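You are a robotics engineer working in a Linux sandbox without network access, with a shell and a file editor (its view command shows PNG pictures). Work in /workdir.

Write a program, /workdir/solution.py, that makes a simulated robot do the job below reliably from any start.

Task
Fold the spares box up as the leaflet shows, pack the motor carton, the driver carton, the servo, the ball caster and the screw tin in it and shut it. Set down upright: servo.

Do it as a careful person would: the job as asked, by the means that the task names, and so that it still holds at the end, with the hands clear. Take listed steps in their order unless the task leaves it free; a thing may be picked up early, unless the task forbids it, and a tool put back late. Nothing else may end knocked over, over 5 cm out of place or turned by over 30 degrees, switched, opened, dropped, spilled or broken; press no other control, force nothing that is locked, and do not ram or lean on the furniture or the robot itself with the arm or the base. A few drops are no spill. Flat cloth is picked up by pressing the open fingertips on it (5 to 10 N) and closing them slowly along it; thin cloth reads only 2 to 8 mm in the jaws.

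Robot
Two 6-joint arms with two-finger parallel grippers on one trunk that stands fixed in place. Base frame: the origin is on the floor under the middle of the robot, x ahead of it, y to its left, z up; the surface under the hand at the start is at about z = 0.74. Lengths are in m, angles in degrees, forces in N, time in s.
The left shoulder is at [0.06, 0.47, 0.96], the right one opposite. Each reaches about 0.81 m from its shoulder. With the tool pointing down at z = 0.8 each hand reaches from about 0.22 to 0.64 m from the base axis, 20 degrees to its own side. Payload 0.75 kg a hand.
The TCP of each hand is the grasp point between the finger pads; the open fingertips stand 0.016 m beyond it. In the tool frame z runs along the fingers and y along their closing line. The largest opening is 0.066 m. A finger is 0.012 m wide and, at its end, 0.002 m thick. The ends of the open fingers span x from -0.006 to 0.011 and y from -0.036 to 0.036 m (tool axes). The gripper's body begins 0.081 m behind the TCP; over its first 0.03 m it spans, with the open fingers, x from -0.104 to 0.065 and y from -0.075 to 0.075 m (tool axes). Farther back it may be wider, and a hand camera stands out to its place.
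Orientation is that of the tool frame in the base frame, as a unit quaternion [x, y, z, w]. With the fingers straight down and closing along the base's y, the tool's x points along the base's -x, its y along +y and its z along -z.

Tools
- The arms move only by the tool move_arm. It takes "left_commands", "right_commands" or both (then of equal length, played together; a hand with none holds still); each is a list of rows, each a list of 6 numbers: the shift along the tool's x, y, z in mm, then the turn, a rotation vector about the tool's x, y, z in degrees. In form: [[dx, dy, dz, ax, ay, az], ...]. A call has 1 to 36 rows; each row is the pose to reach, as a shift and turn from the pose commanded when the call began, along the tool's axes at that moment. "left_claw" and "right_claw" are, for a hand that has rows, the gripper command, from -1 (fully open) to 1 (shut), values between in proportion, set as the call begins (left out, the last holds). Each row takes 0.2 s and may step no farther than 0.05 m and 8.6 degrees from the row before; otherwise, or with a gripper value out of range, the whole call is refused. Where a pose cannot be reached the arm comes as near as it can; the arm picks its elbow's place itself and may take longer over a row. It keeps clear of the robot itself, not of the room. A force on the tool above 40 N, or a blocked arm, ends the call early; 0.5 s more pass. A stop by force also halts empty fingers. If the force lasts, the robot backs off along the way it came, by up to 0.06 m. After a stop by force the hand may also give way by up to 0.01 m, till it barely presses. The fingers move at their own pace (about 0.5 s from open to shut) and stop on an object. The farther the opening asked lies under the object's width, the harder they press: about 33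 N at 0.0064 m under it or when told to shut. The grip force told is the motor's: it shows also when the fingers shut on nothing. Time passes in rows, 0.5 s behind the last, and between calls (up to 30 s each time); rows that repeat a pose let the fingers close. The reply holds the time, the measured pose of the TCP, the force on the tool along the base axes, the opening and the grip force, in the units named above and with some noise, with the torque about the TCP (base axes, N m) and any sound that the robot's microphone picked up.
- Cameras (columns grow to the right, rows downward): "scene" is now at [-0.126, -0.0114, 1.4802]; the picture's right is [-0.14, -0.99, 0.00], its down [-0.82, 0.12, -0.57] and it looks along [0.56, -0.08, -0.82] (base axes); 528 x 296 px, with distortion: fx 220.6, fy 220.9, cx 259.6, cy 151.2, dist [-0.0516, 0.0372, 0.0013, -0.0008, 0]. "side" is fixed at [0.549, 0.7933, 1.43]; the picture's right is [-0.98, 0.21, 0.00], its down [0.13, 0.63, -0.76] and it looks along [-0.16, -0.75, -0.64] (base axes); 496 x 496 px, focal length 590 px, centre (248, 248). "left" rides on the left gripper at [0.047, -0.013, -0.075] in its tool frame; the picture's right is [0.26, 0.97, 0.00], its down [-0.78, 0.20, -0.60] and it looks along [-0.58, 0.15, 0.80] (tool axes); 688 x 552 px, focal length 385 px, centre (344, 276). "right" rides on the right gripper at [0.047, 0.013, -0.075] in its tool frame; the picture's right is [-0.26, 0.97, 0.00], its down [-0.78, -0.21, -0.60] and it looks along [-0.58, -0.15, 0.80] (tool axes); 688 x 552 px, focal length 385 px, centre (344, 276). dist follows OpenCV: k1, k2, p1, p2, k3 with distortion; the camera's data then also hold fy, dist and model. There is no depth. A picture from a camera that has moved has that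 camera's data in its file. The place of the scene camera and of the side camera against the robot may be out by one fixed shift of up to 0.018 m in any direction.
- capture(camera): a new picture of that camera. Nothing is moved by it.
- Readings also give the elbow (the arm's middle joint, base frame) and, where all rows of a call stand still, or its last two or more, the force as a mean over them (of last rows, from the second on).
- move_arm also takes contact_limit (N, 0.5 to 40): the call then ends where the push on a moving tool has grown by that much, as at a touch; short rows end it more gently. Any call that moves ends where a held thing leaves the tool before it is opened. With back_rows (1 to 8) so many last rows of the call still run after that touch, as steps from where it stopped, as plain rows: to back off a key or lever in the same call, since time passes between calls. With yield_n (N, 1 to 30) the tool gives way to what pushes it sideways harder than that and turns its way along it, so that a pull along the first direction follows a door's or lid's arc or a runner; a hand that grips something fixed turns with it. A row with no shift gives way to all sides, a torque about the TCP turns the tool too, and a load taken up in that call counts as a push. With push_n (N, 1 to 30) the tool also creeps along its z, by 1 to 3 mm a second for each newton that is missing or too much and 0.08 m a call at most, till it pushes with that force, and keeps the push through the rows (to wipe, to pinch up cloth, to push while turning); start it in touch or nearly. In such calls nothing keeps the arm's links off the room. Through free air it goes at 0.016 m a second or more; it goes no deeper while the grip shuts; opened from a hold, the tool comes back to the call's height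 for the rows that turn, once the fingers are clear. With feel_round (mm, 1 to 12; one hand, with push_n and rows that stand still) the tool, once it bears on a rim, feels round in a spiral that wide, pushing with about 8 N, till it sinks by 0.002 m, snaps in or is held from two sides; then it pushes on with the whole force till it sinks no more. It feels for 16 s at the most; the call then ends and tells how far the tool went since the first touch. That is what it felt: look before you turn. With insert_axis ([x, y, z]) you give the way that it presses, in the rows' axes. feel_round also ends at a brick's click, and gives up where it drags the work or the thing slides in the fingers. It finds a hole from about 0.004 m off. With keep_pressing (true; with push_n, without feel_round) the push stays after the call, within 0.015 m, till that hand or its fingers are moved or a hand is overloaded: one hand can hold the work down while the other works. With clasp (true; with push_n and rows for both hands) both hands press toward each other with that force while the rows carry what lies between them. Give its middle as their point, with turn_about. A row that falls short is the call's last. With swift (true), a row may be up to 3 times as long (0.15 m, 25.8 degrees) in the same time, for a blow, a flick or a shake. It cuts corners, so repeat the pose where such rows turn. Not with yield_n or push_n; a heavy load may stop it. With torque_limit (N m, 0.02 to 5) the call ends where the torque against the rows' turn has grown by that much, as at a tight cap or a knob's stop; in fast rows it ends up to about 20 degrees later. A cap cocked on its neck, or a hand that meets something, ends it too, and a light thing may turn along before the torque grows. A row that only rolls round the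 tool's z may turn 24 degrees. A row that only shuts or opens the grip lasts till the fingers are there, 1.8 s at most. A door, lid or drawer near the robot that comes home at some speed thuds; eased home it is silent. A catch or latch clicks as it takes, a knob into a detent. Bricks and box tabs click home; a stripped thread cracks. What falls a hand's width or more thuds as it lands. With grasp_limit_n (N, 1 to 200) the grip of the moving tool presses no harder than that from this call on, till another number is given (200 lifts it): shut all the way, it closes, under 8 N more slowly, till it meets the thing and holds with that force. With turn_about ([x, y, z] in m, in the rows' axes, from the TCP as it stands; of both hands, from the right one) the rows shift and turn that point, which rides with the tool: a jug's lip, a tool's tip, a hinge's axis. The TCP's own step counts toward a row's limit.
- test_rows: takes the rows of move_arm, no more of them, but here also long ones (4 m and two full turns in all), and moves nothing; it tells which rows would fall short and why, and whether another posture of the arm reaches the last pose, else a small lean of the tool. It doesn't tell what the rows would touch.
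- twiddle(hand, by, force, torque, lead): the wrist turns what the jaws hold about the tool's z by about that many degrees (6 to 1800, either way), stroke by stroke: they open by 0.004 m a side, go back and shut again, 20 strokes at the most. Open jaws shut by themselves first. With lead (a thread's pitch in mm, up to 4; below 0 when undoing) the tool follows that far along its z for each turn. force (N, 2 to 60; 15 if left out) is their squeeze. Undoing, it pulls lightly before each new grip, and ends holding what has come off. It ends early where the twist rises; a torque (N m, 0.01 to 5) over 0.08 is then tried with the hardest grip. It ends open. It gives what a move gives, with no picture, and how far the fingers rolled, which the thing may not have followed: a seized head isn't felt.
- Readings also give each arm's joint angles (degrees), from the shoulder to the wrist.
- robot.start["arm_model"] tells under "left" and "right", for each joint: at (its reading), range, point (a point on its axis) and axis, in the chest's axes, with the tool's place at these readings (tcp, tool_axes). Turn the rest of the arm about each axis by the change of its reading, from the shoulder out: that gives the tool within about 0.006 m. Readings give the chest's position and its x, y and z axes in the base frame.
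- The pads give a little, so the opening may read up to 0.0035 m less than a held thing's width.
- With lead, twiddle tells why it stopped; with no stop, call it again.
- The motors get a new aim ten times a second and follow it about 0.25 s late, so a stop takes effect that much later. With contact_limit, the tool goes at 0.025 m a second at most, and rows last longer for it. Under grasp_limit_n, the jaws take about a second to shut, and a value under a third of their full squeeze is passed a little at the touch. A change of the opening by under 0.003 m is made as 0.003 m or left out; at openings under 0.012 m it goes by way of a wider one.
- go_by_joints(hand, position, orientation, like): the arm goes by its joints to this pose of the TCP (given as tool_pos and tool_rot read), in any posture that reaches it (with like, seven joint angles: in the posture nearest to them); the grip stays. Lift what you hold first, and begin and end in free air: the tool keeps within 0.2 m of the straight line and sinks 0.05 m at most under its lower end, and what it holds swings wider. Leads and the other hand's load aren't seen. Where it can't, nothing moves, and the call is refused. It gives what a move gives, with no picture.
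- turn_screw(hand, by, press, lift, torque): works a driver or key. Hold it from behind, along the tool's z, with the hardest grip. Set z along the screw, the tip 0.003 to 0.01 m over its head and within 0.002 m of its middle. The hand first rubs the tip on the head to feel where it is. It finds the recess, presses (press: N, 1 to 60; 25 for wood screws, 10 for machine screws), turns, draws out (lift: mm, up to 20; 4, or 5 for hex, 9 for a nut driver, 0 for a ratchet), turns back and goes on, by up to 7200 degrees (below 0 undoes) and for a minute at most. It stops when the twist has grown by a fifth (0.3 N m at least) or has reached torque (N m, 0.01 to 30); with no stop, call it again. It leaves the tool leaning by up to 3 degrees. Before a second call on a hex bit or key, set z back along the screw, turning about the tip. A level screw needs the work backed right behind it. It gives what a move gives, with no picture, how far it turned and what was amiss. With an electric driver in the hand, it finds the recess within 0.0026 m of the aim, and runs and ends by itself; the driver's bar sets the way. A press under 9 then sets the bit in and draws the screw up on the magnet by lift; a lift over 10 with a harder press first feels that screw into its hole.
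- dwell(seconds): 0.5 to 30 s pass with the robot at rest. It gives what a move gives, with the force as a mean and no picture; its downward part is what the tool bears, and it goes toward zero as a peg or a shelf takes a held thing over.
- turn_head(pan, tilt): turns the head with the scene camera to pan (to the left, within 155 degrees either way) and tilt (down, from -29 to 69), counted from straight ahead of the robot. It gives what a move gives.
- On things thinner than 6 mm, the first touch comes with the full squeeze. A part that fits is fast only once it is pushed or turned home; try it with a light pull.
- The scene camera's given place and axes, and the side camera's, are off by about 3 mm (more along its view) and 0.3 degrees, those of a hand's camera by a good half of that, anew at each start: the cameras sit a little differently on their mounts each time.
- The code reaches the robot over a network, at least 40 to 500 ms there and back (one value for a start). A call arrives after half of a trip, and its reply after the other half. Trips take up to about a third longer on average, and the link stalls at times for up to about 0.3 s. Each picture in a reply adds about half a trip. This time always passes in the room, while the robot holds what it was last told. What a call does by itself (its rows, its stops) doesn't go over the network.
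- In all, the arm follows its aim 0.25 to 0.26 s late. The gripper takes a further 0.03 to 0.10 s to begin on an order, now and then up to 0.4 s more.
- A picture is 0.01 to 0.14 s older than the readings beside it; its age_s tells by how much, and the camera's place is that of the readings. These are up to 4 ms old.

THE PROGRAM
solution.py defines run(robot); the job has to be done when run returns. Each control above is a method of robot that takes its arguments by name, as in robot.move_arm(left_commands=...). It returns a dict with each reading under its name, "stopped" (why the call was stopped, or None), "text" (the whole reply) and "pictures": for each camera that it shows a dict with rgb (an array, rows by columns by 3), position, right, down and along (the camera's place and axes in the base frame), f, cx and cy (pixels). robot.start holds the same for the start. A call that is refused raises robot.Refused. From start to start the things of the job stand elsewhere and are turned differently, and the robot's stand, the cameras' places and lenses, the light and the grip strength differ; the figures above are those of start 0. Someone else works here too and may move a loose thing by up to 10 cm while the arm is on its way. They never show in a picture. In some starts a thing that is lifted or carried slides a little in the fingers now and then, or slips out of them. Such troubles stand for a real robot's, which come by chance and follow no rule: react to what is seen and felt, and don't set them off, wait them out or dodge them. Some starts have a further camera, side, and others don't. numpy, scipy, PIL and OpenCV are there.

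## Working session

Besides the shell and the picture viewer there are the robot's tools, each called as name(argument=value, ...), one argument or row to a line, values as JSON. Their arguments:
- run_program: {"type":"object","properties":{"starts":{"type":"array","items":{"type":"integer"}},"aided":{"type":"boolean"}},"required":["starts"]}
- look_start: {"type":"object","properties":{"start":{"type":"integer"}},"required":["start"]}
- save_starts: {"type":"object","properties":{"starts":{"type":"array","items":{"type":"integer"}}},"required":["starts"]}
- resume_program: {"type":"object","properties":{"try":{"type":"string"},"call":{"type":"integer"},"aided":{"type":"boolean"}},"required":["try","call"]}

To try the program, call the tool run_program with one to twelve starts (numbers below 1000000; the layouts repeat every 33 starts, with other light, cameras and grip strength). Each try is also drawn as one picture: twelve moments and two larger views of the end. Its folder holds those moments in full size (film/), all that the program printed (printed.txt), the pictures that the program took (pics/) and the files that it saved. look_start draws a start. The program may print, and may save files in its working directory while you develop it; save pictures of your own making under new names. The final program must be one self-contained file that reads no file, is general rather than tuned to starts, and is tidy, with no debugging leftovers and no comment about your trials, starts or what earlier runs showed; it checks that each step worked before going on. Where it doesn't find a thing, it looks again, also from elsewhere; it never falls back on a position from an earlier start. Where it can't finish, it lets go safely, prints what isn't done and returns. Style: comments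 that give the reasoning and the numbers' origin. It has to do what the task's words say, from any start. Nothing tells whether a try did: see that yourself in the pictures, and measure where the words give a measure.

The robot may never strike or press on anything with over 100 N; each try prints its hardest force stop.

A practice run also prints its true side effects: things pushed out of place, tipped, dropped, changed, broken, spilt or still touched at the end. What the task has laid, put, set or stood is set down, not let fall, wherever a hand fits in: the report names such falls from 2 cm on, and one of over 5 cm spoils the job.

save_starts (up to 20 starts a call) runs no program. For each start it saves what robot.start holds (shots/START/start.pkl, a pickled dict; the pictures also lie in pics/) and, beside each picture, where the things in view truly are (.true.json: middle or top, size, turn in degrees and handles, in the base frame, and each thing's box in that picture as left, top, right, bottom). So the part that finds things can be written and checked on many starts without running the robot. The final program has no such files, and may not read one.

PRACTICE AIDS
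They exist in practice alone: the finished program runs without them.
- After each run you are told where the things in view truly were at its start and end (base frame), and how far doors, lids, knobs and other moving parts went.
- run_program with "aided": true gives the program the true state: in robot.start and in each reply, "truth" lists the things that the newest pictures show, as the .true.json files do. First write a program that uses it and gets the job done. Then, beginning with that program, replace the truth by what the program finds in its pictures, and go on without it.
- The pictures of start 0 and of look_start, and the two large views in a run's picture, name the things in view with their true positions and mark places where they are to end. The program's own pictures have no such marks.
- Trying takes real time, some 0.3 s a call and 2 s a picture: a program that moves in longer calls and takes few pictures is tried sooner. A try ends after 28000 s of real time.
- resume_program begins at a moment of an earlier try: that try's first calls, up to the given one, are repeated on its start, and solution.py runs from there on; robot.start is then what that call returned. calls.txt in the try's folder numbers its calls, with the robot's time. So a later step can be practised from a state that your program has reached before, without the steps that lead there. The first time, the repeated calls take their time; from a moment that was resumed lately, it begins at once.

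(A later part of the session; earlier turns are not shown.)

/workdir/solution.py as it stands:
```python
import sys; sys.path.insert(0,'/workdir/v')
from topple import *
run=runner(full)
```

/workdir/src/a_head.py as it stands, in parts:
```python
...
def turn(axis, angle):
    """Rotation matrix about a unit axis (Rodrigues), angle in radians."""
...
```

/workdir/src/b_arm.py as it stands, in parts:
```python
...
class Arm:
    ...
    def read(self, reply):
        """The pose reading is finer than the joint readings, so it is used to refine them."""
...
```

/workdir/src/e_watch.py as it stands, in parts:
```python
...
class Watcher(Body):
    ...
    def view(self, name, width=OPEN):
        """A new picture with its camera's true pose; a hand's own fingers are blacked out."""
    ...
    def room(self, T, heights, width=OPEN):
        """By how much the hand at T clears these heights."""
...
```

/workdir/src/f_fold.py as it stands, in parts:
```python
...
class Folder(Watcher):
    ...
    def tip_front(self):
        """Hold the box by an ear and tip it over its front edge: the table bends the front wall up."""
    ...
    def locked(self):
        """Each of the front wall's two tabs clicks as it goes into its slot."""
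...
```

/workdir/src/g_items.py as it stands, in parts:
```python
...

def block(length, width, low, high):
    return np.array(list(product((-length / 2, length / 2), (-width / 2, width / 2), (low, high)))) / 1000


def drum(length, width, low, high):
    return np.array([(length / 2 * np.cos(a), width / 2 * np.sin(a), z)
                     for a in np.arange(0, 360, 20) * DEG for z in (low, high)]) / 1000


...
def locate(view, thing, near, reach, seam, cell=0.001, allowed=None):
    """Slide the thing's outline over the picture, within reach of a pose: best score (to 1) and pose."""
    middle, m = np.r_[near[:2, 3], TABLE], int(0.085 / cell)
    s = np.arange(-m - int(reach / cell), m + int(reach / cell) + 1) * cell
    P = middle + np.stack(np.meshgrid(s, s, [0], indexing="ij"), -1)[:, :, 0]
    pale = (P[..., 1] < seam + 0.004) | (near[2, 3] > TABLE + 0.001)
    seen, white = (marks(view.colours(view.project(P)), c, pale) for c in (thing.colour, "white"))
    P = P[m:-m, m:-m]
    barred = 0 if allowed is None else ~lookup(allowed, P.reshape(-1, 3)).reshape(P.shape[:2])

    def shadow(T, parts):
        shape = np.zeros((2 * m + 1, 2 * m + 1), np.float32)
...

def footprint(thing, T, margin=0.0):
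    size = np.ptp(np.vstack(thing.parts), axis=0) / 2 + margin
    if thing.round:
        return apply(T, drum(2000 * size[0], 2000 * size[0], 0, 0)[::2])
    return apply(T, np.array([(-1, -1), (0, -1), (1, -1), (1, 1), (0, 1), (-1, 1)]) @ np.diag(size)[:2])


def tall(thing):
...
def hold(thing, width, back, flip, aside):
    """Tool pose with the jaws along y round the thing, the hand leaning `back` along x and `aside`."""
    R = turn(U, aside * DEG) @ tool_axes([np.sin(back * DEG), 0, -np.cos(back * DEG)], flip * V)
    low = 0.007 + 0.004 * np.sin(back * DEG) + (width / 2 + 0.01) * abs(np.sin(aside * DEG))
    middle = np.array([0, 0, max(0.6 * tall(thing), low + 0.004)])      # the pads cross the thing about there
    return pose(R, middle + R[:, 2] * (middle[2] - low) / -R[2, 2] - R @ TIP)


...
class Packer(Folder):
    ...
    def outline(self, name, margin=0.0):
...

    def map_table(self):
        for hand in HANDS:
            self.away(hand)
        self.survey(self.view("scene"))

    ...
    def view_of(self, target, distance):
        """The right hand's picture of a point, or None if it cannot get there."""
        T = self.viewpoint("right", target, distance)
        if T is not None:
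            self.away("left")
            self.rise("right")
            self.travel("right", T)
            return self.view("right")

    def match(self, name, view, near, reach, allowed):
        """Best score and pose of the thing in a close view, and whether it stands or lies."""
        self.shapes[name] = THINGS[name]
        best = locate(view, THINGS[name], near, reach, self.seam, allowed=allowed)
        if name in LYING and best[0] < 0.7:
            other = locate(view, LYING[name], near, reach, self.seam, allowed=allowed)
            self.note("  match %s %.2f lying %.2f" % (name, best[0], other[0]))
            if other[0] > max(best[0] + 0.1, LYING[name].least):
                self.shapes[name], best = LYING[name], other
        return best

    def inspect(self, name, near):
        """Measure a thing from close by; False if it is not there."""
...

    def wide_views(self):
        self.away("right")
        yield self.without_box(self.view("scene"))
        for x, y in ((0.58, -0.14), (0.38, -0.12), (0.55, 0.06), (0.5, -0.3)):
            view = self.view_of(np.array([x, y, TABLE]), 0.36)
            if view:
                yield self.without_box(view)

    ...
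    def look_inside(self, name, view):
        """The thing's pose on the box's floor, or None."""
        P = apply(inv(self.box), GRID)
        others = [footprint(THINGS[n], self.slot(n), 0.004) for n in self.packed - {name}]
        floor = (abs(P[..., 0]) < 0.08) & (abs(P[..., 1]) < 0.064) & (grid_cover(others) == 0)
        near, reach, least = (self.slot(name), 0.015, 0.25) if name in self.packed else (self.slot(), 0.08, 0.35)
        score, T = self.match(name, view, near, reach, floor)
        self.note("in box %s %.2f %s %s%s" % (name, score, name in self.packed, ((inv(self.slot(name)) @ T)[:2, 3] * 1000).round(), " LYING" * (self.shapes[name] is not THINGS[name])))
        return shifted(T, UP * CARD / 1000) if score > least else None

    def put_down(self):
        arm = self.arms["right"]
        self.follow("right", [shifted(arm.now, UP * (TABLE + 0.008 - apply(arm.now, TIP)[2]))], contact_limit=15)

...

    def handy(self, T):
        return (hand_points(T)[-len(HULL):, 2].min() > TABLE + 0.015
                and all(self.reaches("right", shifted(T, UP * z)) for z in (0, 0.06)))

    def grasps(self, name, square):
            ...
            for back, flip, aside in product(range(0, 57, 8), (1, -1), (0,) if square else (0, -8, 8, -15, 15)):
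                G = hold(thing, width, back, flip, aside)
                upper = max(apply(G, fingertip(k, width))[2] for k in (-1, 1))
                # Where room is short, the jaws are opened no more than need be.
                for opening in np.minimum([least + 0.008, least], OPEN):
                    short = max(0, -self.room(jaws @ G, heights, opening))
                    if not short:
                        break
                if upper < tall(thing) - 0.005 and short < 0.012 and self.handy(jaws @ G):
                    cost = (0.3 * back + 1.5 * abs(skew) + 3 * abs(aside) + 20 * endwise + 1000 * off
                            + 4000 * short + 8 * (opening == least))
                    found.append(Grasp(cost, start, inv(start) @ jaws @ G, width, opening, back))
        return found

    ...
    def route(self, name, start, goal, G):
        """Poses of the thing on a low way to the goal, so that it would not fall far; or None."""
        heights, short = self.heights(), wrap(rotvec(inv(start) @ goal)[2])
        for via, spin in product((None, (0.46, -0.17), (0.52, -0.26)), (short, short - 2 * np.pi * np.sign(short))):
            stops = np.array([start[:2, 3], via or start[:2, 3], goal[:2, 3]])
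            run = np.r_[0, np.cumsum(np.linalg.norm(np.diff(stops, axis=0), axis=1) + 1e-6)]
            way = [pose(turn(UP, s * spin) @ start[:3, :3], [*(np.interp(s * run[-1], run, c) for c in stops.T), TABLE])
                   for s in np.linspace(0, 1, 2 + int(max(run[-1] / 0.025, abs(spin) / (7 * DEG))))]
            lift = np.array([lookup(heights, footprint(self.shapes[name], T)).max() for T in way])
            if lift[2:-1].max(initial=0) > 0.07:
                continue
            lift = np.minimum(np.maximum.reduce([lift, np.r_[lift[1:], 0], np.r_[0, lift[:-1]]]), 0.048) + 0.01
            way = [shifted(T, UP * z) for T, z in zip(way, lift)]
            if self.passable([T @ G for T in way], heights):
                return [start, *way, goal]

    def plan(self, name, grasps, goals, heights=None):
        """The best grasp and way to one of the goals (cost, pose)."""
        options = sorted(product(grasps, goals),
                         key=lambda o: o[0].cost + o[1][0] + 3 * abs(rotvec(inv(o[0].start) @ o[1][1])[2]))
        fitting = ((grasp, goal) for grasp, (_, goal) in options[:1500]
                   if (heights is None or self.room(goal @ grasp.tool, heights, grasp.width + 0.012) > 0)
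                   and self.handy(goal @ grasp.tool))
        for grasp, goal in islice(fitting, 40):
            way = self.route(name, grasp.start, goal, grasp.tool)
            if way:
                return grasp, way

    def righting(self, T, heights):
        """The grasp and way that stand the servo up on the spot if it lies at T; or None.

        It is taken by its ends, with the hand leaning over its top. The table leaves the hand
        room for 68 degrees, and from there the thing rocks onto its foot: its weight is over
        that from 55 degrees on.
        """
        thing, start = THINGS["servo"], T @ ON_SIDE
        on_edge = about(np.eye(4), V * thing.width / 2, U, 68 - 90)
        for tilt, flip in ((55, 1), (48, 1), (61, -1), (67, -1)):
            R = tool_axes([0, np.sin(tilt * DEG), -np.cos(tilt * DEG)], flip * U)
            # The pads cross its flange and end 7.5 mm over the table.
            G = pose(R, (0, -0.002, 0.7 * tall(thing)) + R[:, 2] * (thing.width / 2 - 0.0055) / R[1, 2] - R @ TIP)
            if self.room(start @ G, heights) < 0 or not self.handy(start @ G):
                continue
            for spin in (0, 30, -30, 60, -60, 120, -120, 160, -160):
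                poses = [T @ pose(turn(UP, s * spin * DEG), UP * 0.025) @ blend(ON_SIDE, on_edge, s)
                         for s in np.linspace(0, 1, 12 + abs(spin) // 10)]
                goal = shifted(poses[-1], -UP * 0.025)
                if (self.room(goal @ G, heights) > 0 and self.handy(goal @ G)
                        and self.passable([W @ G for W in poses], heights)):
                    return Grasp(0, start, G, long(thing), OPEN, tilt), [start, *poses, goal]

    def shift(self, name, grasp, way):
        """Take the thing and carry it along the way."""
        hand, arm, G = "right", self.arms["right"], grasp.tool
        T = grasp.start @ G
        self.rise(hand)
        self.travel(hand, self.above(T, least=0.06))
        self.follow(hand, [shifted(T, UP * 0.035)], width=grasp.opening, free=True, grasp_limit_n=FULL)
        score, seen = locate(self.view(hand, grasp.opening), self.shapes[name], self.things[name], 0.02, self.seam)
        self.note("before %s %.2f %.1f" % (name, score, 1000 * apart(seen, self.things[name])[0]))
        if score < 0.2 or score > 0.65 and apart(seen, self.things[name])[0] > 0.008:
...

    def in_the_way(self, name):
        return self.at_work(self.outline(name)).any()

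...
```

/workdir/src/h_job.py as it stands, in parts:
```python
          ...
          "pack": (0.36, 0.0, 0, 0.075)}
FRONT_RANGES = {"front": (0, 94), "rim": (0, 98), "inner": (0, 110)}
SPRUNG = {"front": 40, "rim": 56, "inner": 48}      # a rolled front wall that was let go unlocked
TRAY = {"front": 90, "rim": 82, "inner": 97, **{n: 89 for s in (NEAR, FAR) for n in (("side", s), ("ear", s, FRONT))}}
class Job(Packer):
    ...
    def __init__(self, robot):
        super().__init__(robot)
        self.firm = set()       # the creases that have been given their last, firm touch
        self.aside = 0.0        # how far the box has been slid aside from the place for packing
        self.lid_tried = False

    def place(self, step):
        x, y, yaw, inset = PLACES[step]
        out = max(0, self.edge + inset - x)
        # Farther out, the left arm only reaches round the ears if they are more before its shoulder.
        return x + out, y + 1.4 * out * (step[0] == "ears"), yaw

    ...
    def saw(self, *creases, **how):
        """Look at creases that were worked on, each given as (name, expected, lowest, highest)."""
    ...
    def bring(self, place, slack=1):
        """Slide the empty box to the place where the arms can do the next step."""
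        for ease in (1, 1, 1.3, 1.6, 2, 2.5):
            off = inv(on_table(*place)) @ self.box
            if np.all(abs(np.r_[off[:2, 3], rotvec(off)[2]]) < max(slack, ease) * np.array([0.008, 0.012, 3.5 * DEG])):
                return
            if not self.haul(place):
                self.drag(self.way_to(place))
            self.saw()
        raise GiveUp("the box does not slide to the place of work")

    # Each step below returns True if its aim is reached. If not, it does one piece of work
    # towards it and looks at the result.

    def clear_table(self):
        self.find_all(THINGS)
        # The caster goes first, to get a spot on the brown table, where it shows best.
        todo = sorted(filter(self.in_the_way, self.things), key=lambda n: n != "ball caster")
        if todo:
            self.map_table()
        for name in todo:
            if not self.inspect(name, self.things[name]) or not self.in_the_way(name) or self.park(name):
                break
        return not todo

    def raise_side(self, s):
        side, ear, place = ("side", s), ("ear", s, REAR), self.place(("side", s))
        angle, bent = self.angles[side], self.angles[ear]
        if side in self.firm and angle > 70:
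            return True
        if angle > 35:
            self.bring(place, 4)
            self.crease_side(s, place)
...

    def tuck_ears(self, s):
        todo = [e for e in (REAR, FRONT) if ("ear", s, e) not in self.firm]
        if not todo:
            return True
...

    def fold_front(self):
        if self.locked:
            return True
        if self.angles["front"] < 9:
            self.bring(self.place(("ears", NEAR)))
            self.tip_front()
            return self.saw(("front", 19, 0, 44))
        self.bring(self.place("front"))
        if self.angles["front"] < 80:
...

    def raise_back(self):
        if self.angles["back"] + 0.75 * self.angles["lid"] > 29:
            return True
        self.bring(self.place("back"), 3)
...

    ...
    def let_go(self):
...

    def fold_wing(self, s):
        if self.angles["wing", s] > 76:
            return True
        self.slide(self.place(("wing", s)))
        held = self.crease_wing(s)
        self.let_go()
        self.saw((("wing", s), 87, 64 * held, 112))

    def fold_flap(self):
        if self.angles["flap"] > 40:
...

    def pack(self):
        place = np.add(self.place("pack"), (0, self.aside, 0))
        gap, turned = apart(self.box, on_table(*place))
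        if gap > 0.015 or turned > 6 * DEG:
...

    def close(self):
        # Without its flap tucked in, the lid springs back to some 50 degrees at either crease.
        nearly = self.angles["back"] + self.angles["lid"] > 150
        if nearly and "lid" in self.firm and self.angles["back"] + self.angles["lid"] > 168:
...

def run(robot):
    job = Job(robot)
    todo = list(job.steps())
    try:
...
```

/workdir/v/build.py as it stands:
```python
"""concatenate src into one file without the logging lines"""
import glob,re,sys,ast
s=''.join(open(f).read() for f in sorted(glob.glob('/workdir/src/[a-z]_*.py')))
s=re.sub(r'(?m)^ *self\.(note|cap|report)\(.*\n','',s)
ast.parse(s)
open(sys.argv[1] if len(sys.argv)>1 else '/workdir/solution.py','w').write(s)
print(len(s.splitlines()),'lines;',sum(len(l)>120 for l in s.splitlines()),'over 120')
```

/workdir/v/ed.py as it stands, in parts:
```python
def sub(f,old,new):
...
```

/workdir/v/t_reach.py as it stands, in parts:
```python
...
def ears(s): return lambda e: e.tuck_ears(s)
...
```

```bash
cd /workdir/v; cat > lint.py <<'EOF'
"""poor man's pyflakes on the built file"""
import ast,sys,builtins,symtable,re,subprocess,inspect
subprocess.run([sys.executable,'build.py','/tmp/built.py']);s=open('/tmp/built.py').read();tree=ast.parse(s)
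ns={};exec(compile(s,'built','exec'),ns)
def walk(t):
    for sym in t.get_symbols():
        n=sym.get_name()
        if t.get_type()=='function':
            if sym.is_global() and n not in ns and not hasattr(builtins,n): print('undefined',n,'in',t.get_name())
            used=sym.is_referenced() or any(uses(c,n) for c in t.get_children())
            if sym.is_local() and not used and n not in('_','self','.0'): print('unused',n,'in',t.get_name())
    for c in t.get_children(): walk(c)
def uses(t,n): return any(x.get_name()==n and x.is_free() for x in t.get_symbols()) or any(uses(c,n) for c in t.get_children())
walk(symtable.symtable(s,'built','exec'))
for n in ns:
    if not n.startswith('__') and n!='run' and len(re.findall(r'\b%s\b'%n,s))<2: print('unused global',n)
stored={n.attr for n in ast.walk(tree) if isinstance(n,ast.Attribute) and isinstance(n.ctx,ast.Store)}
loaded={n.attr for n in ast.walk(tree) if isinstance(n,ast.Attribute) and isinstance(n.ctx,ast.Load)}
for c in tree.body:
    if isinstance(c,ast.ClassDef):
        K=ns[c.name]
        for f in c.body:
            if isinstance(f,ast.FunctionDef) and f.name not in loaded and f.name!='__init__': print('unused method',f.name)
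        for n in ast.walk(c):
            if isinstance(n,ast.Attribute) and isinstance(n.value,ast.Name) and n.value.id=='self' and not hasattr(K,n.attr) and n.attr not in stored: print('no attribute',n.attr)
            if isinstance(n,ast.Call) and isinstance(n.func,ast.Attribute) and isinstance(n.func.value,ast.Name) and n.func.value.id=='self' and callable(getattr(K,n.func.attr,None)) and not any(isinstance(a,ast.Starred) for a in n.args):
                try: inspect.signature(getattr(K,n.func.attr)).bind(0,*n.args,**{k.arg:0 for k in n.keywords if k.arg})
                except TypeError as e: print('call',n.lineno,n.func.attr,e)
                if n.func.attr in('follow','grip'):
                    for k in n.keywords:
                        if k.arg and k.arg not in inspect.signature(getattr(K,n.func.attr)).parameters and k.arg not in('grasp_limit_n','contact_limit'): print('extra',n.lineno,k.arg)
for n in ast.walk(tree):
    if isinstance(n,ast.Call) and isinstance(n.func,ast.Name) and inspect.isfunction(ns.get(n.func.id)) and not any(isinstance(a,ast.Starred) for a in n.args):
        try: inspect.signature(ns[n.func.id]).bind(*n.args,**{k.arg:0 for k in n.keywords if k.arg})
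        except TypeError as e: print('call',n.lineno,n.func.id,e)
print('never read',stored-loaded)
for i,l in enumerate(s.splitlines()):
    if len(l)>120: print('long',i+1,l[:60])
EOF
python lint.py
```

```text
2249 lines; 0 over 120
unused box in faces
unused frames in faces
unused z in faces
unused eye in shaded
unused k in edge_points
unused sense in edge_points
unused t in edge_points
unused panel in fit
unused width in hand_points
unused view in hidden
unused doubt in fitted
unused axis in roll
unused T in roll
unused point in roll
unused pivot in raise_ear
unused flap in tuck_flap
unused length in drum
unused width in drum
unused low in drum
unused high in drum
unused name in vacant
unused name in route
unused G in route
unused on_edge in righting
unused most in stow
never read set()
```

```bash
cd /workdir/v; cat > e.py <<'EOF'
from ed import sub
f='g_items.py'
sub(f,'''def block(length, width, low, high):
''','''def block(length, width, low, high):
    """Corners of a cuboid (m) from its sizes (mm)."""
''')
sub(f,'''def drum(length, width, low, high):
''','''def drum(length, width, low, high):
    """Likewise for an upright cylinder, which may be oval."""
''')
sub(f,'''    middle, m = np.r_[near[:2, 3], TABLE], int(0.085 / cell)
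''','''    # The picture is laid on the table's plane, with a margin of m cells for the largest outline.
    middle, m = np.r_[near[:2, 3], TABLE], int(0.085 / cell)
''')
sub(f,'''def footprint(thing, T, margin=0.0):
''','''def footprint(thing, T, margin=0.0):
    """Points round the ground that the thing takes up at T."""
''')
sub(f,'''    """Tool pose with the jaws along y round the thing, the hand leaning `back` along x and `aside`."""
''','''    """Tool pose with the jaws along y round the thing, the hand leaning `back` along x and `aside`.

    The lower fingertip ends 7 mm over the table, which is more than the arm may be out.
    """
''')
sub(f,'''    def map_table(self):
''','''    def map_table(self):
        """See anew, with both arms out of the picture, where the table is bare."""
''')
sub(f,'''    def wide_views(self):
''','''    def wide_views(self):
        """The head's view, then the right hand's from high over the table, as long as they are asked for."""
''')
sub(f,'''            return self.view("right")

''','''            return self.view("right")
        return None

''')
sub(f,'''        """Best score and pose of the thing in a close view, and whether it stands or lies."""''',
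'''        """Best score and pose of the thing in a close view; notes whether it stands or lies."""''')
sub(f,'''        """The thing's pose on the box's floor, or None."""
''','''        """The thing's pose on the box's floor, or None. Less is asked of it where it is expected."""
''')
sub(f,'''    def put_down(self):
''','''    def put_down(self):
        """Lower the load straight down, till it is on the table or touches something."""
''')
sub(f,'''    def handy(self, T):
''','''    def handy(self, T):
        """Whether the right hand can come down to T with its body clear of the table."""
''')
sub(f,'''                if upper < tall(thing) - 0.005 and short < 0.012 and self.handy(jaws @ G):
''','''                if upper < tall(thing) - 0.005 and short < 0.012 and self.handy(jaws @ G):
                    # The plainest grasp is the cheapest: upright, square, in the middle and with room.
''')
sub(f,'''            if lift[2:-1].max(initial=0) > 0.07:
''','''            # It may pass over the box's walls (0.048 m), but over nothing higher.
            if lift[2:-1].max(initial=0) > 0.07:
''')
sub(f,'''                return [start, *way, goal]
''','''                return [start, *way, goal]
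        return None
''')
sub(f,'''        """The best grasp and way to one of the goals (cost, pose)."""''','''        """The best grasp and way to one of the goals (cost, pose), with room among the `heights`; or None."""''')
sub(f,'''                return grasp, way
''','''                return grasp, way
        return None
''')
sub(f,'''[start, *poses, goal]
''','''[start, *poses, goal]
        return None
''')
sub(f,'''        """Take the thing and carry it along the way."""''','''        """Take the thing, after a last look from just above it, and carry it along the way."""''')
sub(f,'''    def in_the_way(self, name):
''','''    def in_the_way(self, name):
''')
f='h_job.py'
sub(f,'''FRONT_RANGES = {''','''# The front wall's creases: where they may lie, where they spring back to if the wall is let go
# unlocked, and where all the tray's creases are held once it is locked.
FRONT_RANGES = {''')
sub(f,'''      # a rolled front wall that was let go unlocked''','')
sub(f,'''        self.lid_tried = False
''','''        self.lid_tried = False  # whether the lid has been lowered before
''')
sub(f,'''    def place(self, step):
''','''    def place(self, step):
        """Where the box lies for that step on this table."""
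''')
sub(f,'''        """Slide the empty box to the place where the arms can do the next step."""
''','''        """Slide the empty box to the place where the arms can do the next step.

        They have 8 mm, 12 mm and 3.5 degrees to spare, or `slack` times that; less is asked each time.
        """
''')
sub(f,'''    def clear_table(self):
''','''    def clear_table(self):
        """Put the things aside that stand where the blank is folded."""
''')
sub(f,'''    def raise_side(self, s):
''','''    def raise_side(self, s):
        """First an ear comes up, then the wall by that ear; from 35 degrees on the jaws can take the wall."""
''')
sub(f,'''    def tuck_ears(self, s):
''','''    def tuck_ears(self, s):
        """The right hand pins the flat front wall down, on its other side, while the left turns both ears."""
''')
sub(f,'''    def fold_front(self):
''','''    def fold_front(self):
        """Tip the front wall up, roll it over the ears, squeeze it thin and click its tabs in."""
''')
sub(f,'''    def raise_back(self):
''','''    def raise_back(self):
        """The lid has to stand off the table for the hand to get at its wings and its flap."""
''')
sub(f,'''    def fold_wing(self, s):
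''','''    def fold_wing(self, s):
        """A wing that stands at less than 76 degrees would land on the side wall."""
''')
sub(f,'''    def pack(self):
''','''    def pack(self):
        """See what is inside and what is still outside, and put in the next thing."""
''')
sub(f,'''    def close(self):
''','''    def close(self):
        """Lower the lid, tuck its flap in and press it home; then see that it stays down by itself."""
''')
sub(f,'''def run(robot):
''','''def run(robot):
    """Do the steps in turn. If one cannot be done, say what is left, and let go in any case."""
''')
sub(f,'''        if self.angles["front"] < 9:
            self.bring(self.place(("ears", NEAR)))
            self.tip_front()
            return self.saw(("front", 19, 0, 44))''','''        if self.angles["front"] < 9:
            self.bring(self.place(("ears", NEAR)))
            self.tip_front()
            self.saw(("front", 19, 0, 44))
            return False''')
sub(f,'''            self.let_go()
            return self.saw()
''','''            self.let_go()
            self.saw()
            return False
''')
EOF
python e.py; python lint.py | grep -v "^unused [a-zA-Z_]* in"; python - <<'EOF'
import re
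s=open('/workdir/src/h_job.py').read()
i=s.index("    # Each step below");print(s[i:i+200])
EOF
cat ../solution.py
```

```text
2283 lines; 0 over 120
never read set()
    # Each step below returns True if its aim is reached. If not, it does one piece of work
    # towards it and looks at the result.

    def clear_table(self):
        """Put the things aside that s
import sys; sys.path.insert(0,'/workdir/v')
from topple import *
run=runner(full)
```

run_program(
  starts=[155,156,157,158,159,160,161,162,163,165,166,167],
  aided=true,
)

```text
start 155: the program ran to its end; ended at 1795 s after 934 calls; force stops 0; side effects: none; picture: runs/071_start155/film.png
truly, at the start (base frame, m): spares box middle [0.367, 0.148, 0.741], turned -21.0 degrees; motor carton middle [0.544, -0.049, 0.755], turned 67.0 degrees; spares box inside top [0.368, 0.149, 0.743], turned -21.0 degrees; driver carton middle [0.455, -0.099, 0.749], turned -26.0 degrees; servo middle [0.589, -0.124, 0.755], turned 180.0 degrees; ball caster middle [0.281, -0.136, 0.751], turned 13.0 degrees; screw tin middle [0.291, -0.067, 0.75], turned 19.0 degrees; red plug middle [0.281, -0.23, 0.746], turned -90.0 degrees; red lead middle [0.405, -0.232, 0.743]; spares box left side middle [0.261, 0.189, 0.741], turned to 0.0 degrees (shut 90.0, open 0.0); orange plug middle [0.281, -0.275, 0.746], turned -90.0 degrees; orange lead middle [0.405, -0.277, 0.743]; spares box inner wall middle [0.313, 0.007, 0.741], turned to 0.0 degrees (shut 90.0, open 0.0); spares box left front ear middle [0.224, 0.094, 0.741], turned to -0.0 degrees (shut 90.0, open 0.0); spares box front wall middle [0.331, 0.055, 0.741], turned to -0.0 degrees (shut 90.0, open 0.0); spares box left back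 ear middle [0.297, 0.281, 0.741], turned to 0.0 degrees (shut 90.0, open 0.0)
truly, at the end (base frame, m): green plug middle [0.281, -0.365, 0.746], turned -90.0 degrees; green lead middle [0.405, -0.367, 0.743]; yellow plug middle [0.269, -0.312, 0.746], turned -75.0 degrees; yellow lead middle [0.391, -0.304, 0.743]; orange plug middle [0.281, -0.275, 0.746], turned -90.0 degrees; orange lead middle [0.405, -0.277, 0.743]; green plug middle [0.529, -0.365, 0.746], turned -90.0 degrees; yellow plug middle [0.514, -0.319, 0.746], turned -100.0 degrees; red plug middle [0.281, -0.23, 0.746], turned -90.0 degrees; red lead middle [0.405, -0.232, 0.743]; orange plug middle [0.529, -0.275, 0.746], turned -90.0 degrees; wiring chart middle [0.689, -0.575, 0.873], turned -90.0 degrees; orange t-shirt middle [0.483, 0.79, 0.77], its own corners (two of the hem, then the upper outer ends) [[0.405, 0.811, 0.742], [0.472, 0.761, 0.745], [0.471, 0.704, 0.741], [0.428, 0.879, 0.741]], the middle of its top edge [0.582, 0.765, 0.749], 18% lying open; red plug middle [0.529, -0.23, 0.746], turned -90.0 degrees
truly, parts that move: spares box left side turns from 90 (shut) to 0 (open) degrees: 0 at the start, -0.1 to 131.8 on the way, 88.7 at the end; spares box inner wall turns from 90 (shut) to 0 (open) degrees: 0 at the start, 0 to 109.9 on the way, 96.6 at the end; spares box left front ear turns from 90 (shut) to 0 (open) degrees: -0 at the start, -1.5 to 141.2 on the way, 89.6 at the end; spares box front wall turns from 90 (shut) to 0 (open) degrees: -0 at the start, -2.2 to 91.4 on the way, 89.5 at the end; spares box left back ear turns from 90 (shut) to 0 (open) degrees: 0 at the start, 0 to 142.2 on the way, 89.4 at the end; spares box left lid wing turns from 90 (shut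) to 0 (open) degrees: 0 at the start, -0.2 to 143.1 on the way, 87.5 at the end; spares box lid flap turns from 90 (shut) to 0 (open) degrees: 0 at the start, -14 to 103.8 on the way, 85.7 at the end; spares box wall top turns from 90 (shut) to 0 (open) degrees: -0 at the start, -0.1 to 96.8 on the way, 83.9 at the end
beginning the step anew: the servo is not between the fingers
beginning the step anew: the servo is not between the fingers

start 156: the program ran to its end; ended at 2085 s after 1166 calls; force stops 0; side effects: wd yellow lead b is still touched; picture: runs/071_start156/film.png
truly, at the start (base frame, m): spares box middle [0.39, 0.084, 0.741], turned 20.0 degrees; motor carton middle [0.489, -0.168, 0.755], turned 49.0 degrees; spares box inside top [0.39, 0.086, 0.743], turned 20.0 degrees; driver carton middle [0.38, -0.152, 0.749], turned 112.0 degrees; servo middle [0.608, -0.182, 0.755], turned -175.0 degrees; ball caster middle [0.369, -0.225, 0.751], turned -96.0 degrees; screw tin middle [0.275, -0.178, 0.75], turned -166.0 degrees; spares box left side middle [0.283, 0.046, 0.741], turned to 0.0 degrees (shut 90.0, open 0.0); spares box back wall middle [0.357, 0.178, 0.741], turned to -0.0 degrees (shut 90.0, open 0.0); spares box left back ear middle [0.25, 0.139, 0.741], turned to 0.0 degrees (shut 90.0, open 0.0); spares box front wall middle [0.424, -0.009, 0.741], turned to -0.0 degrees (shut 90.0, open 0.0); spares box left front ear middle [0.317, -0.05, 0.741], turned to -0.0 degrees (shut 90.0, open 0.0); spares box wall top middle [0.432, -0.033, 0.741], turned to -0.0 degrees (shut 90.0, open 0.0); spares box right side middle [0.498, 0.123, 0.741], turned to 0.0 degrees (shut 90.0, open 0.0); spares box inner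 wall middle [0.441, -0.057, 0.741], turned to 0.0 degrees (shut 90.0, open 0.0); spares box right back ear middle [0.465, 0.216, 0.741], turned to 0.0 degrees (shut 90.0, open 0.0)
truly, at the end (base frame, m): spares box middle [0.36, 0.003, 0.741], turned 1.0 degrees; motor carton middle [0.412, 0.012, 0.758], turned 92.0 degrees; spares box inside top [0.36, 0.004, 0.743], turned 1.0 degrees; driver carton middle [0.314, -0.019, 0.752], turned 91.0 degrees; servo middle [0.608, -0.182, 0.755], turned -175.0 degrees; ball caster middle [0.368, 0.045, 0.756], turned -89.0 degrees; screw tin middle [0.316, 0.039, 0.753], turned -166.0 degrees; yellow plug middle [0.529, -0.365, 0.746], turned -89.0 degrees; orange plug middle [0.529, -0.325, 0.746], turned -90.0 degrees; green plug middle [0.529, -0.415, 0.746], turned -90.0 degrees; red plug middle [0.529, -0.28, 0.746], turned -90.0 degrees; yellow lead middle [0.405, -0.367, 0.743]; orange lead middle [0.405, -0.327, 0.743]; green lead middle [0.405, -0.417, 0.743]; red lead middle [0.405, -0.282, 0.743]; yellow plug middle [0.281, -0.367, 0.746], turned -89.0 degrees
truly, parts that move: spares box left side turns from 90 (shut) to 0 (open) degrees: 0 at the start, 0 to 130.3 on the way, 88.7 at the end; spares box back wall turns from 90 (shut) to 0 (open) degrees: -0 at the start, -2.3 to 78.1 on the way, 32.8 at the end; spares box left back ear turns from 90 (shut) to 0 (open) degrees: 0 at the start, 0 to 142.2 on the way, 84.1 at the end; spares box front wall turns from 90 (shut) to 0 (open) degrees: -0 at the start, -5.3 to 91 on the way, 89.5 at the end; spares box left front ear turns from 90 (shut) to 0 (open) degrees: -0 at the start, -0.7 to 141.5 on the way, 89.6 at the end; spares box wall top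 turns from 90 (shut) to 0 (open) degrees: -0 at the start, -0.2 to 94.5 on the way, 79.3 at the end; spares box right side turns from 90 (shut) to 0 (open) degrees: 0 at the start, -0.1 to 131.2 on the way, 88.7 at the end; spares box inner wall turns from 90 (shut) to 0 (open) degrees: 0 at the start, 0 to 109.2 on the way, 99.7 at the end
beginning the step anew: the servo is not between the fingers
beginning the step anew: the servo is not between the fingers
beginning the step anew: the servo is not between the fingers
beginning the step anew: the servo is not between the fingers
beginning the step anew: the servo is not between the fingers
beginning the step anew: the servo is not between the fingers
beginning the step anew: the servo is not between the fingers
beginning the step anew: the servo is not between the fingers
beginning the step anew: the servo is not between the fingers
beginning the step anew: the servo is not between the fingers
beginning the step anew: the servo is not between the fingers
beginning the step anew: the servo is not between the fingers
beginning the step anew: the servo is not between the fingers
beginning the step anew: the servo is not between the fingers
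beginning the step anew: the servo is not between the fingers

start 157: the program ran to its end; ended at 1676 s after 848 calls; force stops 0; side effects: none; picture: runs/071_start157/film.png
truly, at the start (base frame, m): spares box middle [0.391, 0.063, 0.741], turned -27.0 degrees; motor carton middle [0.595, -0.227, 0.755], turned 42.0 degrees; spares box inside top [0.391, 0.064, 0.743], turned -27.0 degrees; driver carton middle [0.313, -0.236, 0.749], turned -15.0 degrees; servo middle [0.553, -0.144, 0.755], turned -54.0 degrees; ball caster middle [0.507, -0.235, 0.751], turned 51.0 degrees; screw tin middle [0.353, -0.162, 0.75], turned 46.0 degrees; red plug middle [0.331, -0.33, 0.746], turned -90.0 degrees; spares box left side middle [0.288, 0.114, 0.741], turned to 0.0 degrees (shut 90.0, open 0.0); orange plug middle [0.331, -0.375, 0.746], turned -90.0 degrees; red lead middle [0.455, -0.332, 0.743]; spares box front wall middle [0.346, -0.026, 0.741], turned to -0.0 degrees (shut 90.0, open 0.0); spares box back wall middle [0.435, 0.151, 0.741], turned to -0.0 degrees (shut 90.0, open 0.0); spares box left back ear middle [0.333, 0.202, 0.741], turned to 0.0 degrees (shut 90.0, open 0.0); spares box left front ear middle [0.243, 0.023, 0.741], turned to -0.0 degrees (shut 90.0, open 0.0); spares box wall top middle [0.334, -0.049, 0.741], turned to -0.0 degrees (shut 90.0, open 0.0)
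truly, at the end (base frame, m): green plug middle [0.331, -0.465, 0.746], turned -90.0 degrees; yellow plug middle [0.331, -0.42, 0.746], turned -90.0 degrees; orange plug middle [0.331, -0.375, 0.746], turned -90.0 degrees; green lead middle [0.455, -0.467, 0.743]; yellow lead middle [0.455, -0.422, 0.743]; red plug middle [0.331, -0.33, 0.746], turned -90.0 degrees; orange lead middle [0.455, -0.377, 0.743]; red lead middle [0.455, -0.332, 0.743]; green plug middle [0.579, -0.465, 0.746], turned -90.0 degrees; orange t-shirt middle [0.533, 0.69, 0.77], its own corners (two of the hem, then the upper outer ends) [[0.456, 0.71, 0.742], [0.522, 0.661, 0.745], [0.521, 0.604, 0.741], [0.478, 0.779, 0.741]], the middle of its top edge [0.632, 0.665, 0.749], 18% lying open; yellow plug middle [0.579, -0.42, 0.746], turned -90.0 degrees; orange plug middle [0.579, -0.375, 0.746], turned -90.0 degrees; red plug middle [0.579, -0.33, 0.746], turned -90.0 degrees
truly, parts that move: spares box left side turns from 90 (shut) to 0 (open) degrees: 0 at the start, -0.1 to 130.5 on the way, 88.6 at the end; spares box front wall turns from 90 (shut) to 0 (open) degrees: -0 at the start, -2.8 to 91.3 on the way, 89.4 at the end; spares box back wall turns from 90 (shut) to 0 (open) degrees: -0 at the start, -4.4 to 90.6 on the way, 87.2 at the end; spares box left back ear turns from 90 (shut) to 0 (open) degrees: 0 at the start, 0 to 142.4 on the way, 89.6 at the end; spares box left front ear turns from 90 (shut) to 0 (open) degrees: -0 at the start, -1.1 to 139.7 on the way, 89.6 at the end; spares box wall top turns from 90 (shut) to 0 (open) degrees: -0 at the start, -0.1 to 96.8 on the way, 86.6 at the end; spares box inner wall turns from 90 (shut) to 0 (open) degrees: 0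 at the start, 0 to 109.8 on the way, 93.9 at the end; spares box right front ear turns from 90 (shut) to 0 (open) degrees: -0 at the start, -0.9 to 140.4 on the way, 89.6 at the end

start 158: the program ran to its end; ended at 1681 s after 926 calls; force stops 0; side effects: none; picture: runs/071_start158/film.png
truly, at the start (base frame, m): spares box middle [0.435, 0.098, 0.741], turned 0.0 degrees; motor carton middle [0.628, -0.105, 0.755], turned -30.0 degrees; spares box inside top [0.434, 0.1, 0.743], turned 0.0 degrees; driver carton middle [0.487, -0.131, 0.749], turned -140.0 degrees; servo middle [0.382, -0.158, 0.755], turned -71.0 degrees; ball caster middle [0.292, -0.205, 0.751], turned -53.0 degrees; screw tin middle [0.321, -0.109, 0.75], turned -80.0 degrees; spares box left side middle [0.32, 0.097, 0.741], turned to 0.0 degrees (shut 90.0, open 0.0); spares box left back ear middle [0.32, 0.196, 0.741], turned to 0.0 degrees (shut 90.0, open 0.0); spares box back wall middle [0.434, 0.197, 0.741], turned to -0.0 degrees (shut 90.0, open 0.0); spares box left front ear middle [0.321, -0.004, 0.741], turned to -0.0 degrees (shut 90.0, open 0.0); spares box left lid wing middle [0.329, 0.293, 0.741], turned to 0.0 degrees (shut 90.0, open 0.0); spares box front wall middle [0.435, -0.001, 0.741], turned to -0.0 degrees (shut 90.0, open 0.0); spares box wall top middle [0.435, -0.027, 0.741], turned to -0.0 degrees (shut 90.0, open 0.0); red plug middle [0.331, -0.28, 0.746], turned -90.0 degrees; spares box lid middle [0.433, 0.291, 0.741], turned to 0.0 degrees (shut 90.0, open 0.0)
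truly, at the end (base frame, m): green plug middle [0.331, -0.415, 0.746], turned -90.0 degrees; yellow plug middle [0.331, -0.37, 0.746], turned -90.0 degrees; green lead middle [0.455, -0.417, 0.743]; orange plug middle [0.331, -0.325, 0.746], turned -90.0 degrees; yellow lead middle [0.455, -0.372, 0.743]; orange lead middle [0.455, -0.327, 0.743]; red plug middle [0.331, -0.28, 0.746], turned -90.0 degrees; red lead middle [0.455, -0.282, 0.743]; green plug middle [0.579, -0.415, 0.746], turned -90.0 degrees; yellow plug middle [0.579, -0.37, 0.746], turned -90.0 degrees; orange t-shirt middle [0.533, 0.74, 0.77], its own corners (two of the hem, then the upper outer ends) [[0.456, 0.76, 0.742], [0.522, 0.711, 0.745], [0.521, 0.654, 0.741], [0.478, 0.829, 0.741]], the middle of its top edge [0.632, 0.715, 0.749], 18% lying open; orange plug middle [0.579, -0.325, 0.746], turned -90.0 degrees; red plug middle [0.579, -0.28, 0.746], turned -90.0 degrees
truly, parts that move: spares box left side turns from 90 (shut) to 0 (open) degrees: 0 at the start, -0.1 to 130.3 on the way, 88.7 at the end; spares box left back ear turns from 90 (shut) to 0 (open) degrees: 0 at the start, 0 to 142.7 on the way, 89.3 at the end; spares box back wall turns from 90 (shut) to 0 (open) degrees: -0 at the start, -3.3 to 90.5 on the way, 87.3 at the end; spares box left front ear turns from 90 (shut) to 0 (open) degrees: -0 at the start, -1.3 to 140 on the way, 89.6 at the end; spares box left lid wing turns from 90 (shut) to 0 (open) degrees: 0 at the start, 0 to 142.6 on the way, 87.5 at the end; spares box front wall turns from 90 (shut) to 0 (open) degrees: -0 at the start, -0.5 to 91.1 on the way, 89.4 at the end; spares box wall top turns from 90 (shut) to 0 (open) degrees: -0 at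 the start, -0.2 to 97 on the way, 89 at the end; spares box lid turns from 90 (shut) to 0 (open) degrees: 0 at the start, -3.5 to 92.9 on the way, 92.9 at the end

start 159: the program ran to its end; ended at 1889 s after 1197 calls; force stops 0; side effects: wd yellow lead a is still touched; picture: runs/071_start159/film.png
truly, at the start (base frame, m): spares box middle [0.473, 0.14, 0.741], turned -6.0 degrees; motor carton middle [0.63, -0.121, 0.755], turned 129.0 degrees; spares box inside top [0.473, 0.142, 0.743], turned -6.0 degrees; driver carton middle [0.486, -0.082, 0.749], turned 173.0 degrees; servo middle [0.456, -0.159, 0.755], turned 44.0 degrees; ball caster middle [0.281, -0.181, 0.751], turned 149.0 degrees; screw tin middle [0.361, -0.147, 0.75], turned 31.0 degrees; red plug middle [0.331, -0.28, 0.746], turned -90.0 degrees; red lead middle [0.455, -0.282, 0.743]; orange plug middle [0.331, -0.325, 0.746], turned -90.0 degrees; spares box left side middle [0.359, 0.153, 0.741], turned to 0.0 degrees (shut 90.0, open 0.0); spares box left front ear middle [0.348, 0.052, 0.741], turned to -0.0 degrees (shut 90.0, open 0.0); orange lead middle [0.455, -0.327, 0.743]; spares box inner wall middle [0.456, -0.009, 0.741], turned to 0.0 degrees (shut 90.0, open 0.0); yellow plug middle [0.331, -0.37, 0.746], turned -90.0 degrees; spares box left back ear middle [0.37, 0.251, 0.741], turned to 0.0 degrees (shut 90.0, open 0.0)
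truly, at the end (base frame, m): spares box middle [0.363, 0.003, 0.741], turned 1.0 degrees; motor carton middle [0.413, 0.006, 0.758], turned -90.0 degrees; spares box inside top [0.363, 0.005, 0.743], turned 1.0 degrees; driver carton middle [0.315, -0.021, 0.752], turned -90.0 degrees; servo middle [0.364, -0.148, 0.755], turned -157.0 degrees; ball caster middle [0.368, 0.041, 0.754], turned 155.0 degrees; screw tin middle [0.316, 0.037, 0.753], turned 32.0 degrees; yellow plug middle [0.318, -0.372, 0.746], turned -92.0 degrees; green plug middle [0.331, -0.415, 0.746], turned -90.0 degrees; orange plug middle [0.331, -0.325, 0.746], turned -90.0 degrees; red plug middle [0.331, -0.28, 0.746], turned -90.0 degrees; yellow lead middle [0.442, -0.373, 0.743]; green lead middle [0.455, -0.417, 0.743]; orange lead middle [0.455, -0.327, 0.743]; red lead middle [0.455, -0.282, 0.743]; yellow plug middle [0.566, -0.371, 0.746], turned -92.0 degrees
truly, parts that move: spares box left side turns from 90 (shut) to 0 (open) degrees: 0 at the start, -0.2 to 131 on the way, 88.6 at the end; spares box left front ear turns from 90 (shut) to 0 (open) degrees: -0 at the start, -1.4 to 140.7 on the way, 89.6 at the end; spares box inner wall turns from 90 (shut) to 0 (open) degrees: 0 at the start, 0 to 109.5 on the way, 99.6 at the end; spares box left back ear turns from 90 (shut) to 0 (open) degrees: 0 at the start, 0 to 142.3 on the way, 84.2 at the end; spares box left lid wing turns from 90 (shut) to 0 (open) degrees: 0 at the start, -0.2 to 146.1 on the way, 87.2 at the end; spares box lid flap turns from 90 (shut) to 0 (open) degrees: 0 at the start, -15.6 to 104 on the way, 61.2 at the end; spares box back wall turns from 90 (shut) to 0 (open) degrees: -0 at the start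, -2.6 to 80.5 on the way, 34.1 at the end; spares box lid turns from 90 (shut) to 0 (open) degrees: 0 at the start, -0.5 to 3.2 on the way, 1.3 at the end
beginning the step anew: the servo has been moved
beginning the step anew: the servo is not between the fingers
beginning the step anew: the servo is not between the fingers
beginning the step anew: the servo is not between the fingers
beginning the step anew: the servo is not between the fingers
beginning the step anew: the servo is not between the fingers
beginning the step anew: the servo is not between the fingers
beginning the step anew: the servo is not between the fingers
beginning the step anew: the servo is not between the fingers
beginning the step anew: the servo is not between the fingers
beginning the step anew: the servo is not between the fingers
beginning the step anew: the servo is not between the fingers
beginning the step anew: the servo is not between the fingers

start 160: the program ran to its end; ended at 1490 s after 864 calls; force stops 0; side effects: none; picture: runs/071_start160/film.png
truly, at the start (base frame, m): spares box middle [0.441, 0.067, 0.741], turned 1.0 degrees; motor carton middle [0.566, -0.214, 0.755], turned -89.0 degrees; spares box inside top [0.441, 0.069, 0.743], turned 1.0 degrees; driver carton middle [0.663, -0.211, 0.749], turned -44.0 degrees; servo middle [0.453, -0.246, 0.755], turned 126.0 degrees; ball caster middle [0.46, -0.176, 0.751], turned -131.0 degrees; screw tin middle [0.315, -0.143, 0.75], turned 30.0 degrees; red plug middle [0.331, -0.33, 0.746], turned -90.0 degrees; spares box left side middle [0.326, 0.064, 0.741], turned to 0.0 degrees (shut 90.0, open 0.0); red lead middle [0.455, -0.332, 0.743]; orange plug middle [0.331, -0.375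, 0.746], turned -90.0 degrees; orange lead middle [0.455, -0.377, 0.743]; spares box left back ear middle [0.324, 0.163, 0.741], turned to 0.0 degrees (shut 90.0, open 0.0); yellow plug middle [0.331, -0.42, 0.746], turned -90.0 degrees; spares box left front ear middle [0.329, -0.037, 0.741], turned to -0.0 degrees (shut 90.0, open 0.0); yellow lead middle [0.455, -0.422, 0.743]
truly, at the end (base frame, m): green plug middle [0.331, -0.465, 0.746], turned -90.0 degrees; yellow plug middle [0.331, -0.42, 0.746], turned -90.0 degrees; orange plug middle [0.331, -0.375, 0.746], turned -90.0 degrees; green lead middle [0.455, -0.467, 0.743]; yellow lead middle [0.455, -0.422, 0.743]; red plug middle [0.331, -0.33, 0.746], turned -90.0 degrees; orange lead middle [0.455, -0.377, 0.743]; red lead middle [0.455, -0.332, 0.743]; orange t-shirt middle [0.533, 0.69, 0.77], its own corners (two of the hem, then the upper outer ends) [[0.456, 0.71, 0.742], [0.522, 0.661, 0.745], [0.521, 0.604, 0.741], [0.478, 0.779, 0.741]], the middle of its top edge [0.632, 0.665, 0.749], 18% lying open; green plug middle [0.579, -0.465, 0.746], turned -90.0 degrees; yellow plug middle [0.579, -0.42, 0.746], turned -90.0 degrees; orange plug middle [0.579, -0.375, 0.746], turned -90.0 degrees; red plug middle [0.579, -0.33, 0.746], turned -90.0 degrees
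truly, parts that move: spares box left side turns from 90 (shut) to 0 (open) degrees: 0 at the start, -0.1 to 130.7 on the way, 88.7 at the end; spares box left back ear turns from 90 (shut) to 0 (open) degrees: 0 at the start, 0 to 142.6 on the way, 89.5 at the end; spares box left front ear turns from 90 (shut) to 0 (open) degrees: -0 at the start, -1.2 to 141.6 on the way, 89.6 at the end; spares box lid flap turns from 90 (shut) to 0 (open) degrees: 0 at the start, -15.4 to 105.4 on the way, 85 at the end; spares box back wall turns from 90 (shut) to 0 (open) degrees: -0 at the start, -1.5 to 90.6 on the way, 87.2 at the end; spares box lid turns from 90 (shut) to 0 (open) degrees: 0 at the start, -0.7 to 93 on the way, 93 at the end; spares box left lid wing turns from 90 (shut) to 0 (open) degrees: 0 at the start, -0.3 to 145.5 on the way, 87.5 at the end; spares box right back ear turns from 90 (shut) to 0 (open) degrees: 0 at the start, 0 to 142.2 on the way, 89.5 at the end

start 161: the program ran to its end; ended at 2553 s after 1312 calls; force stops 1, the hardest at 40 N; side effects: wd yellow lead b is still touched; picture: runs/071_start161/film.png
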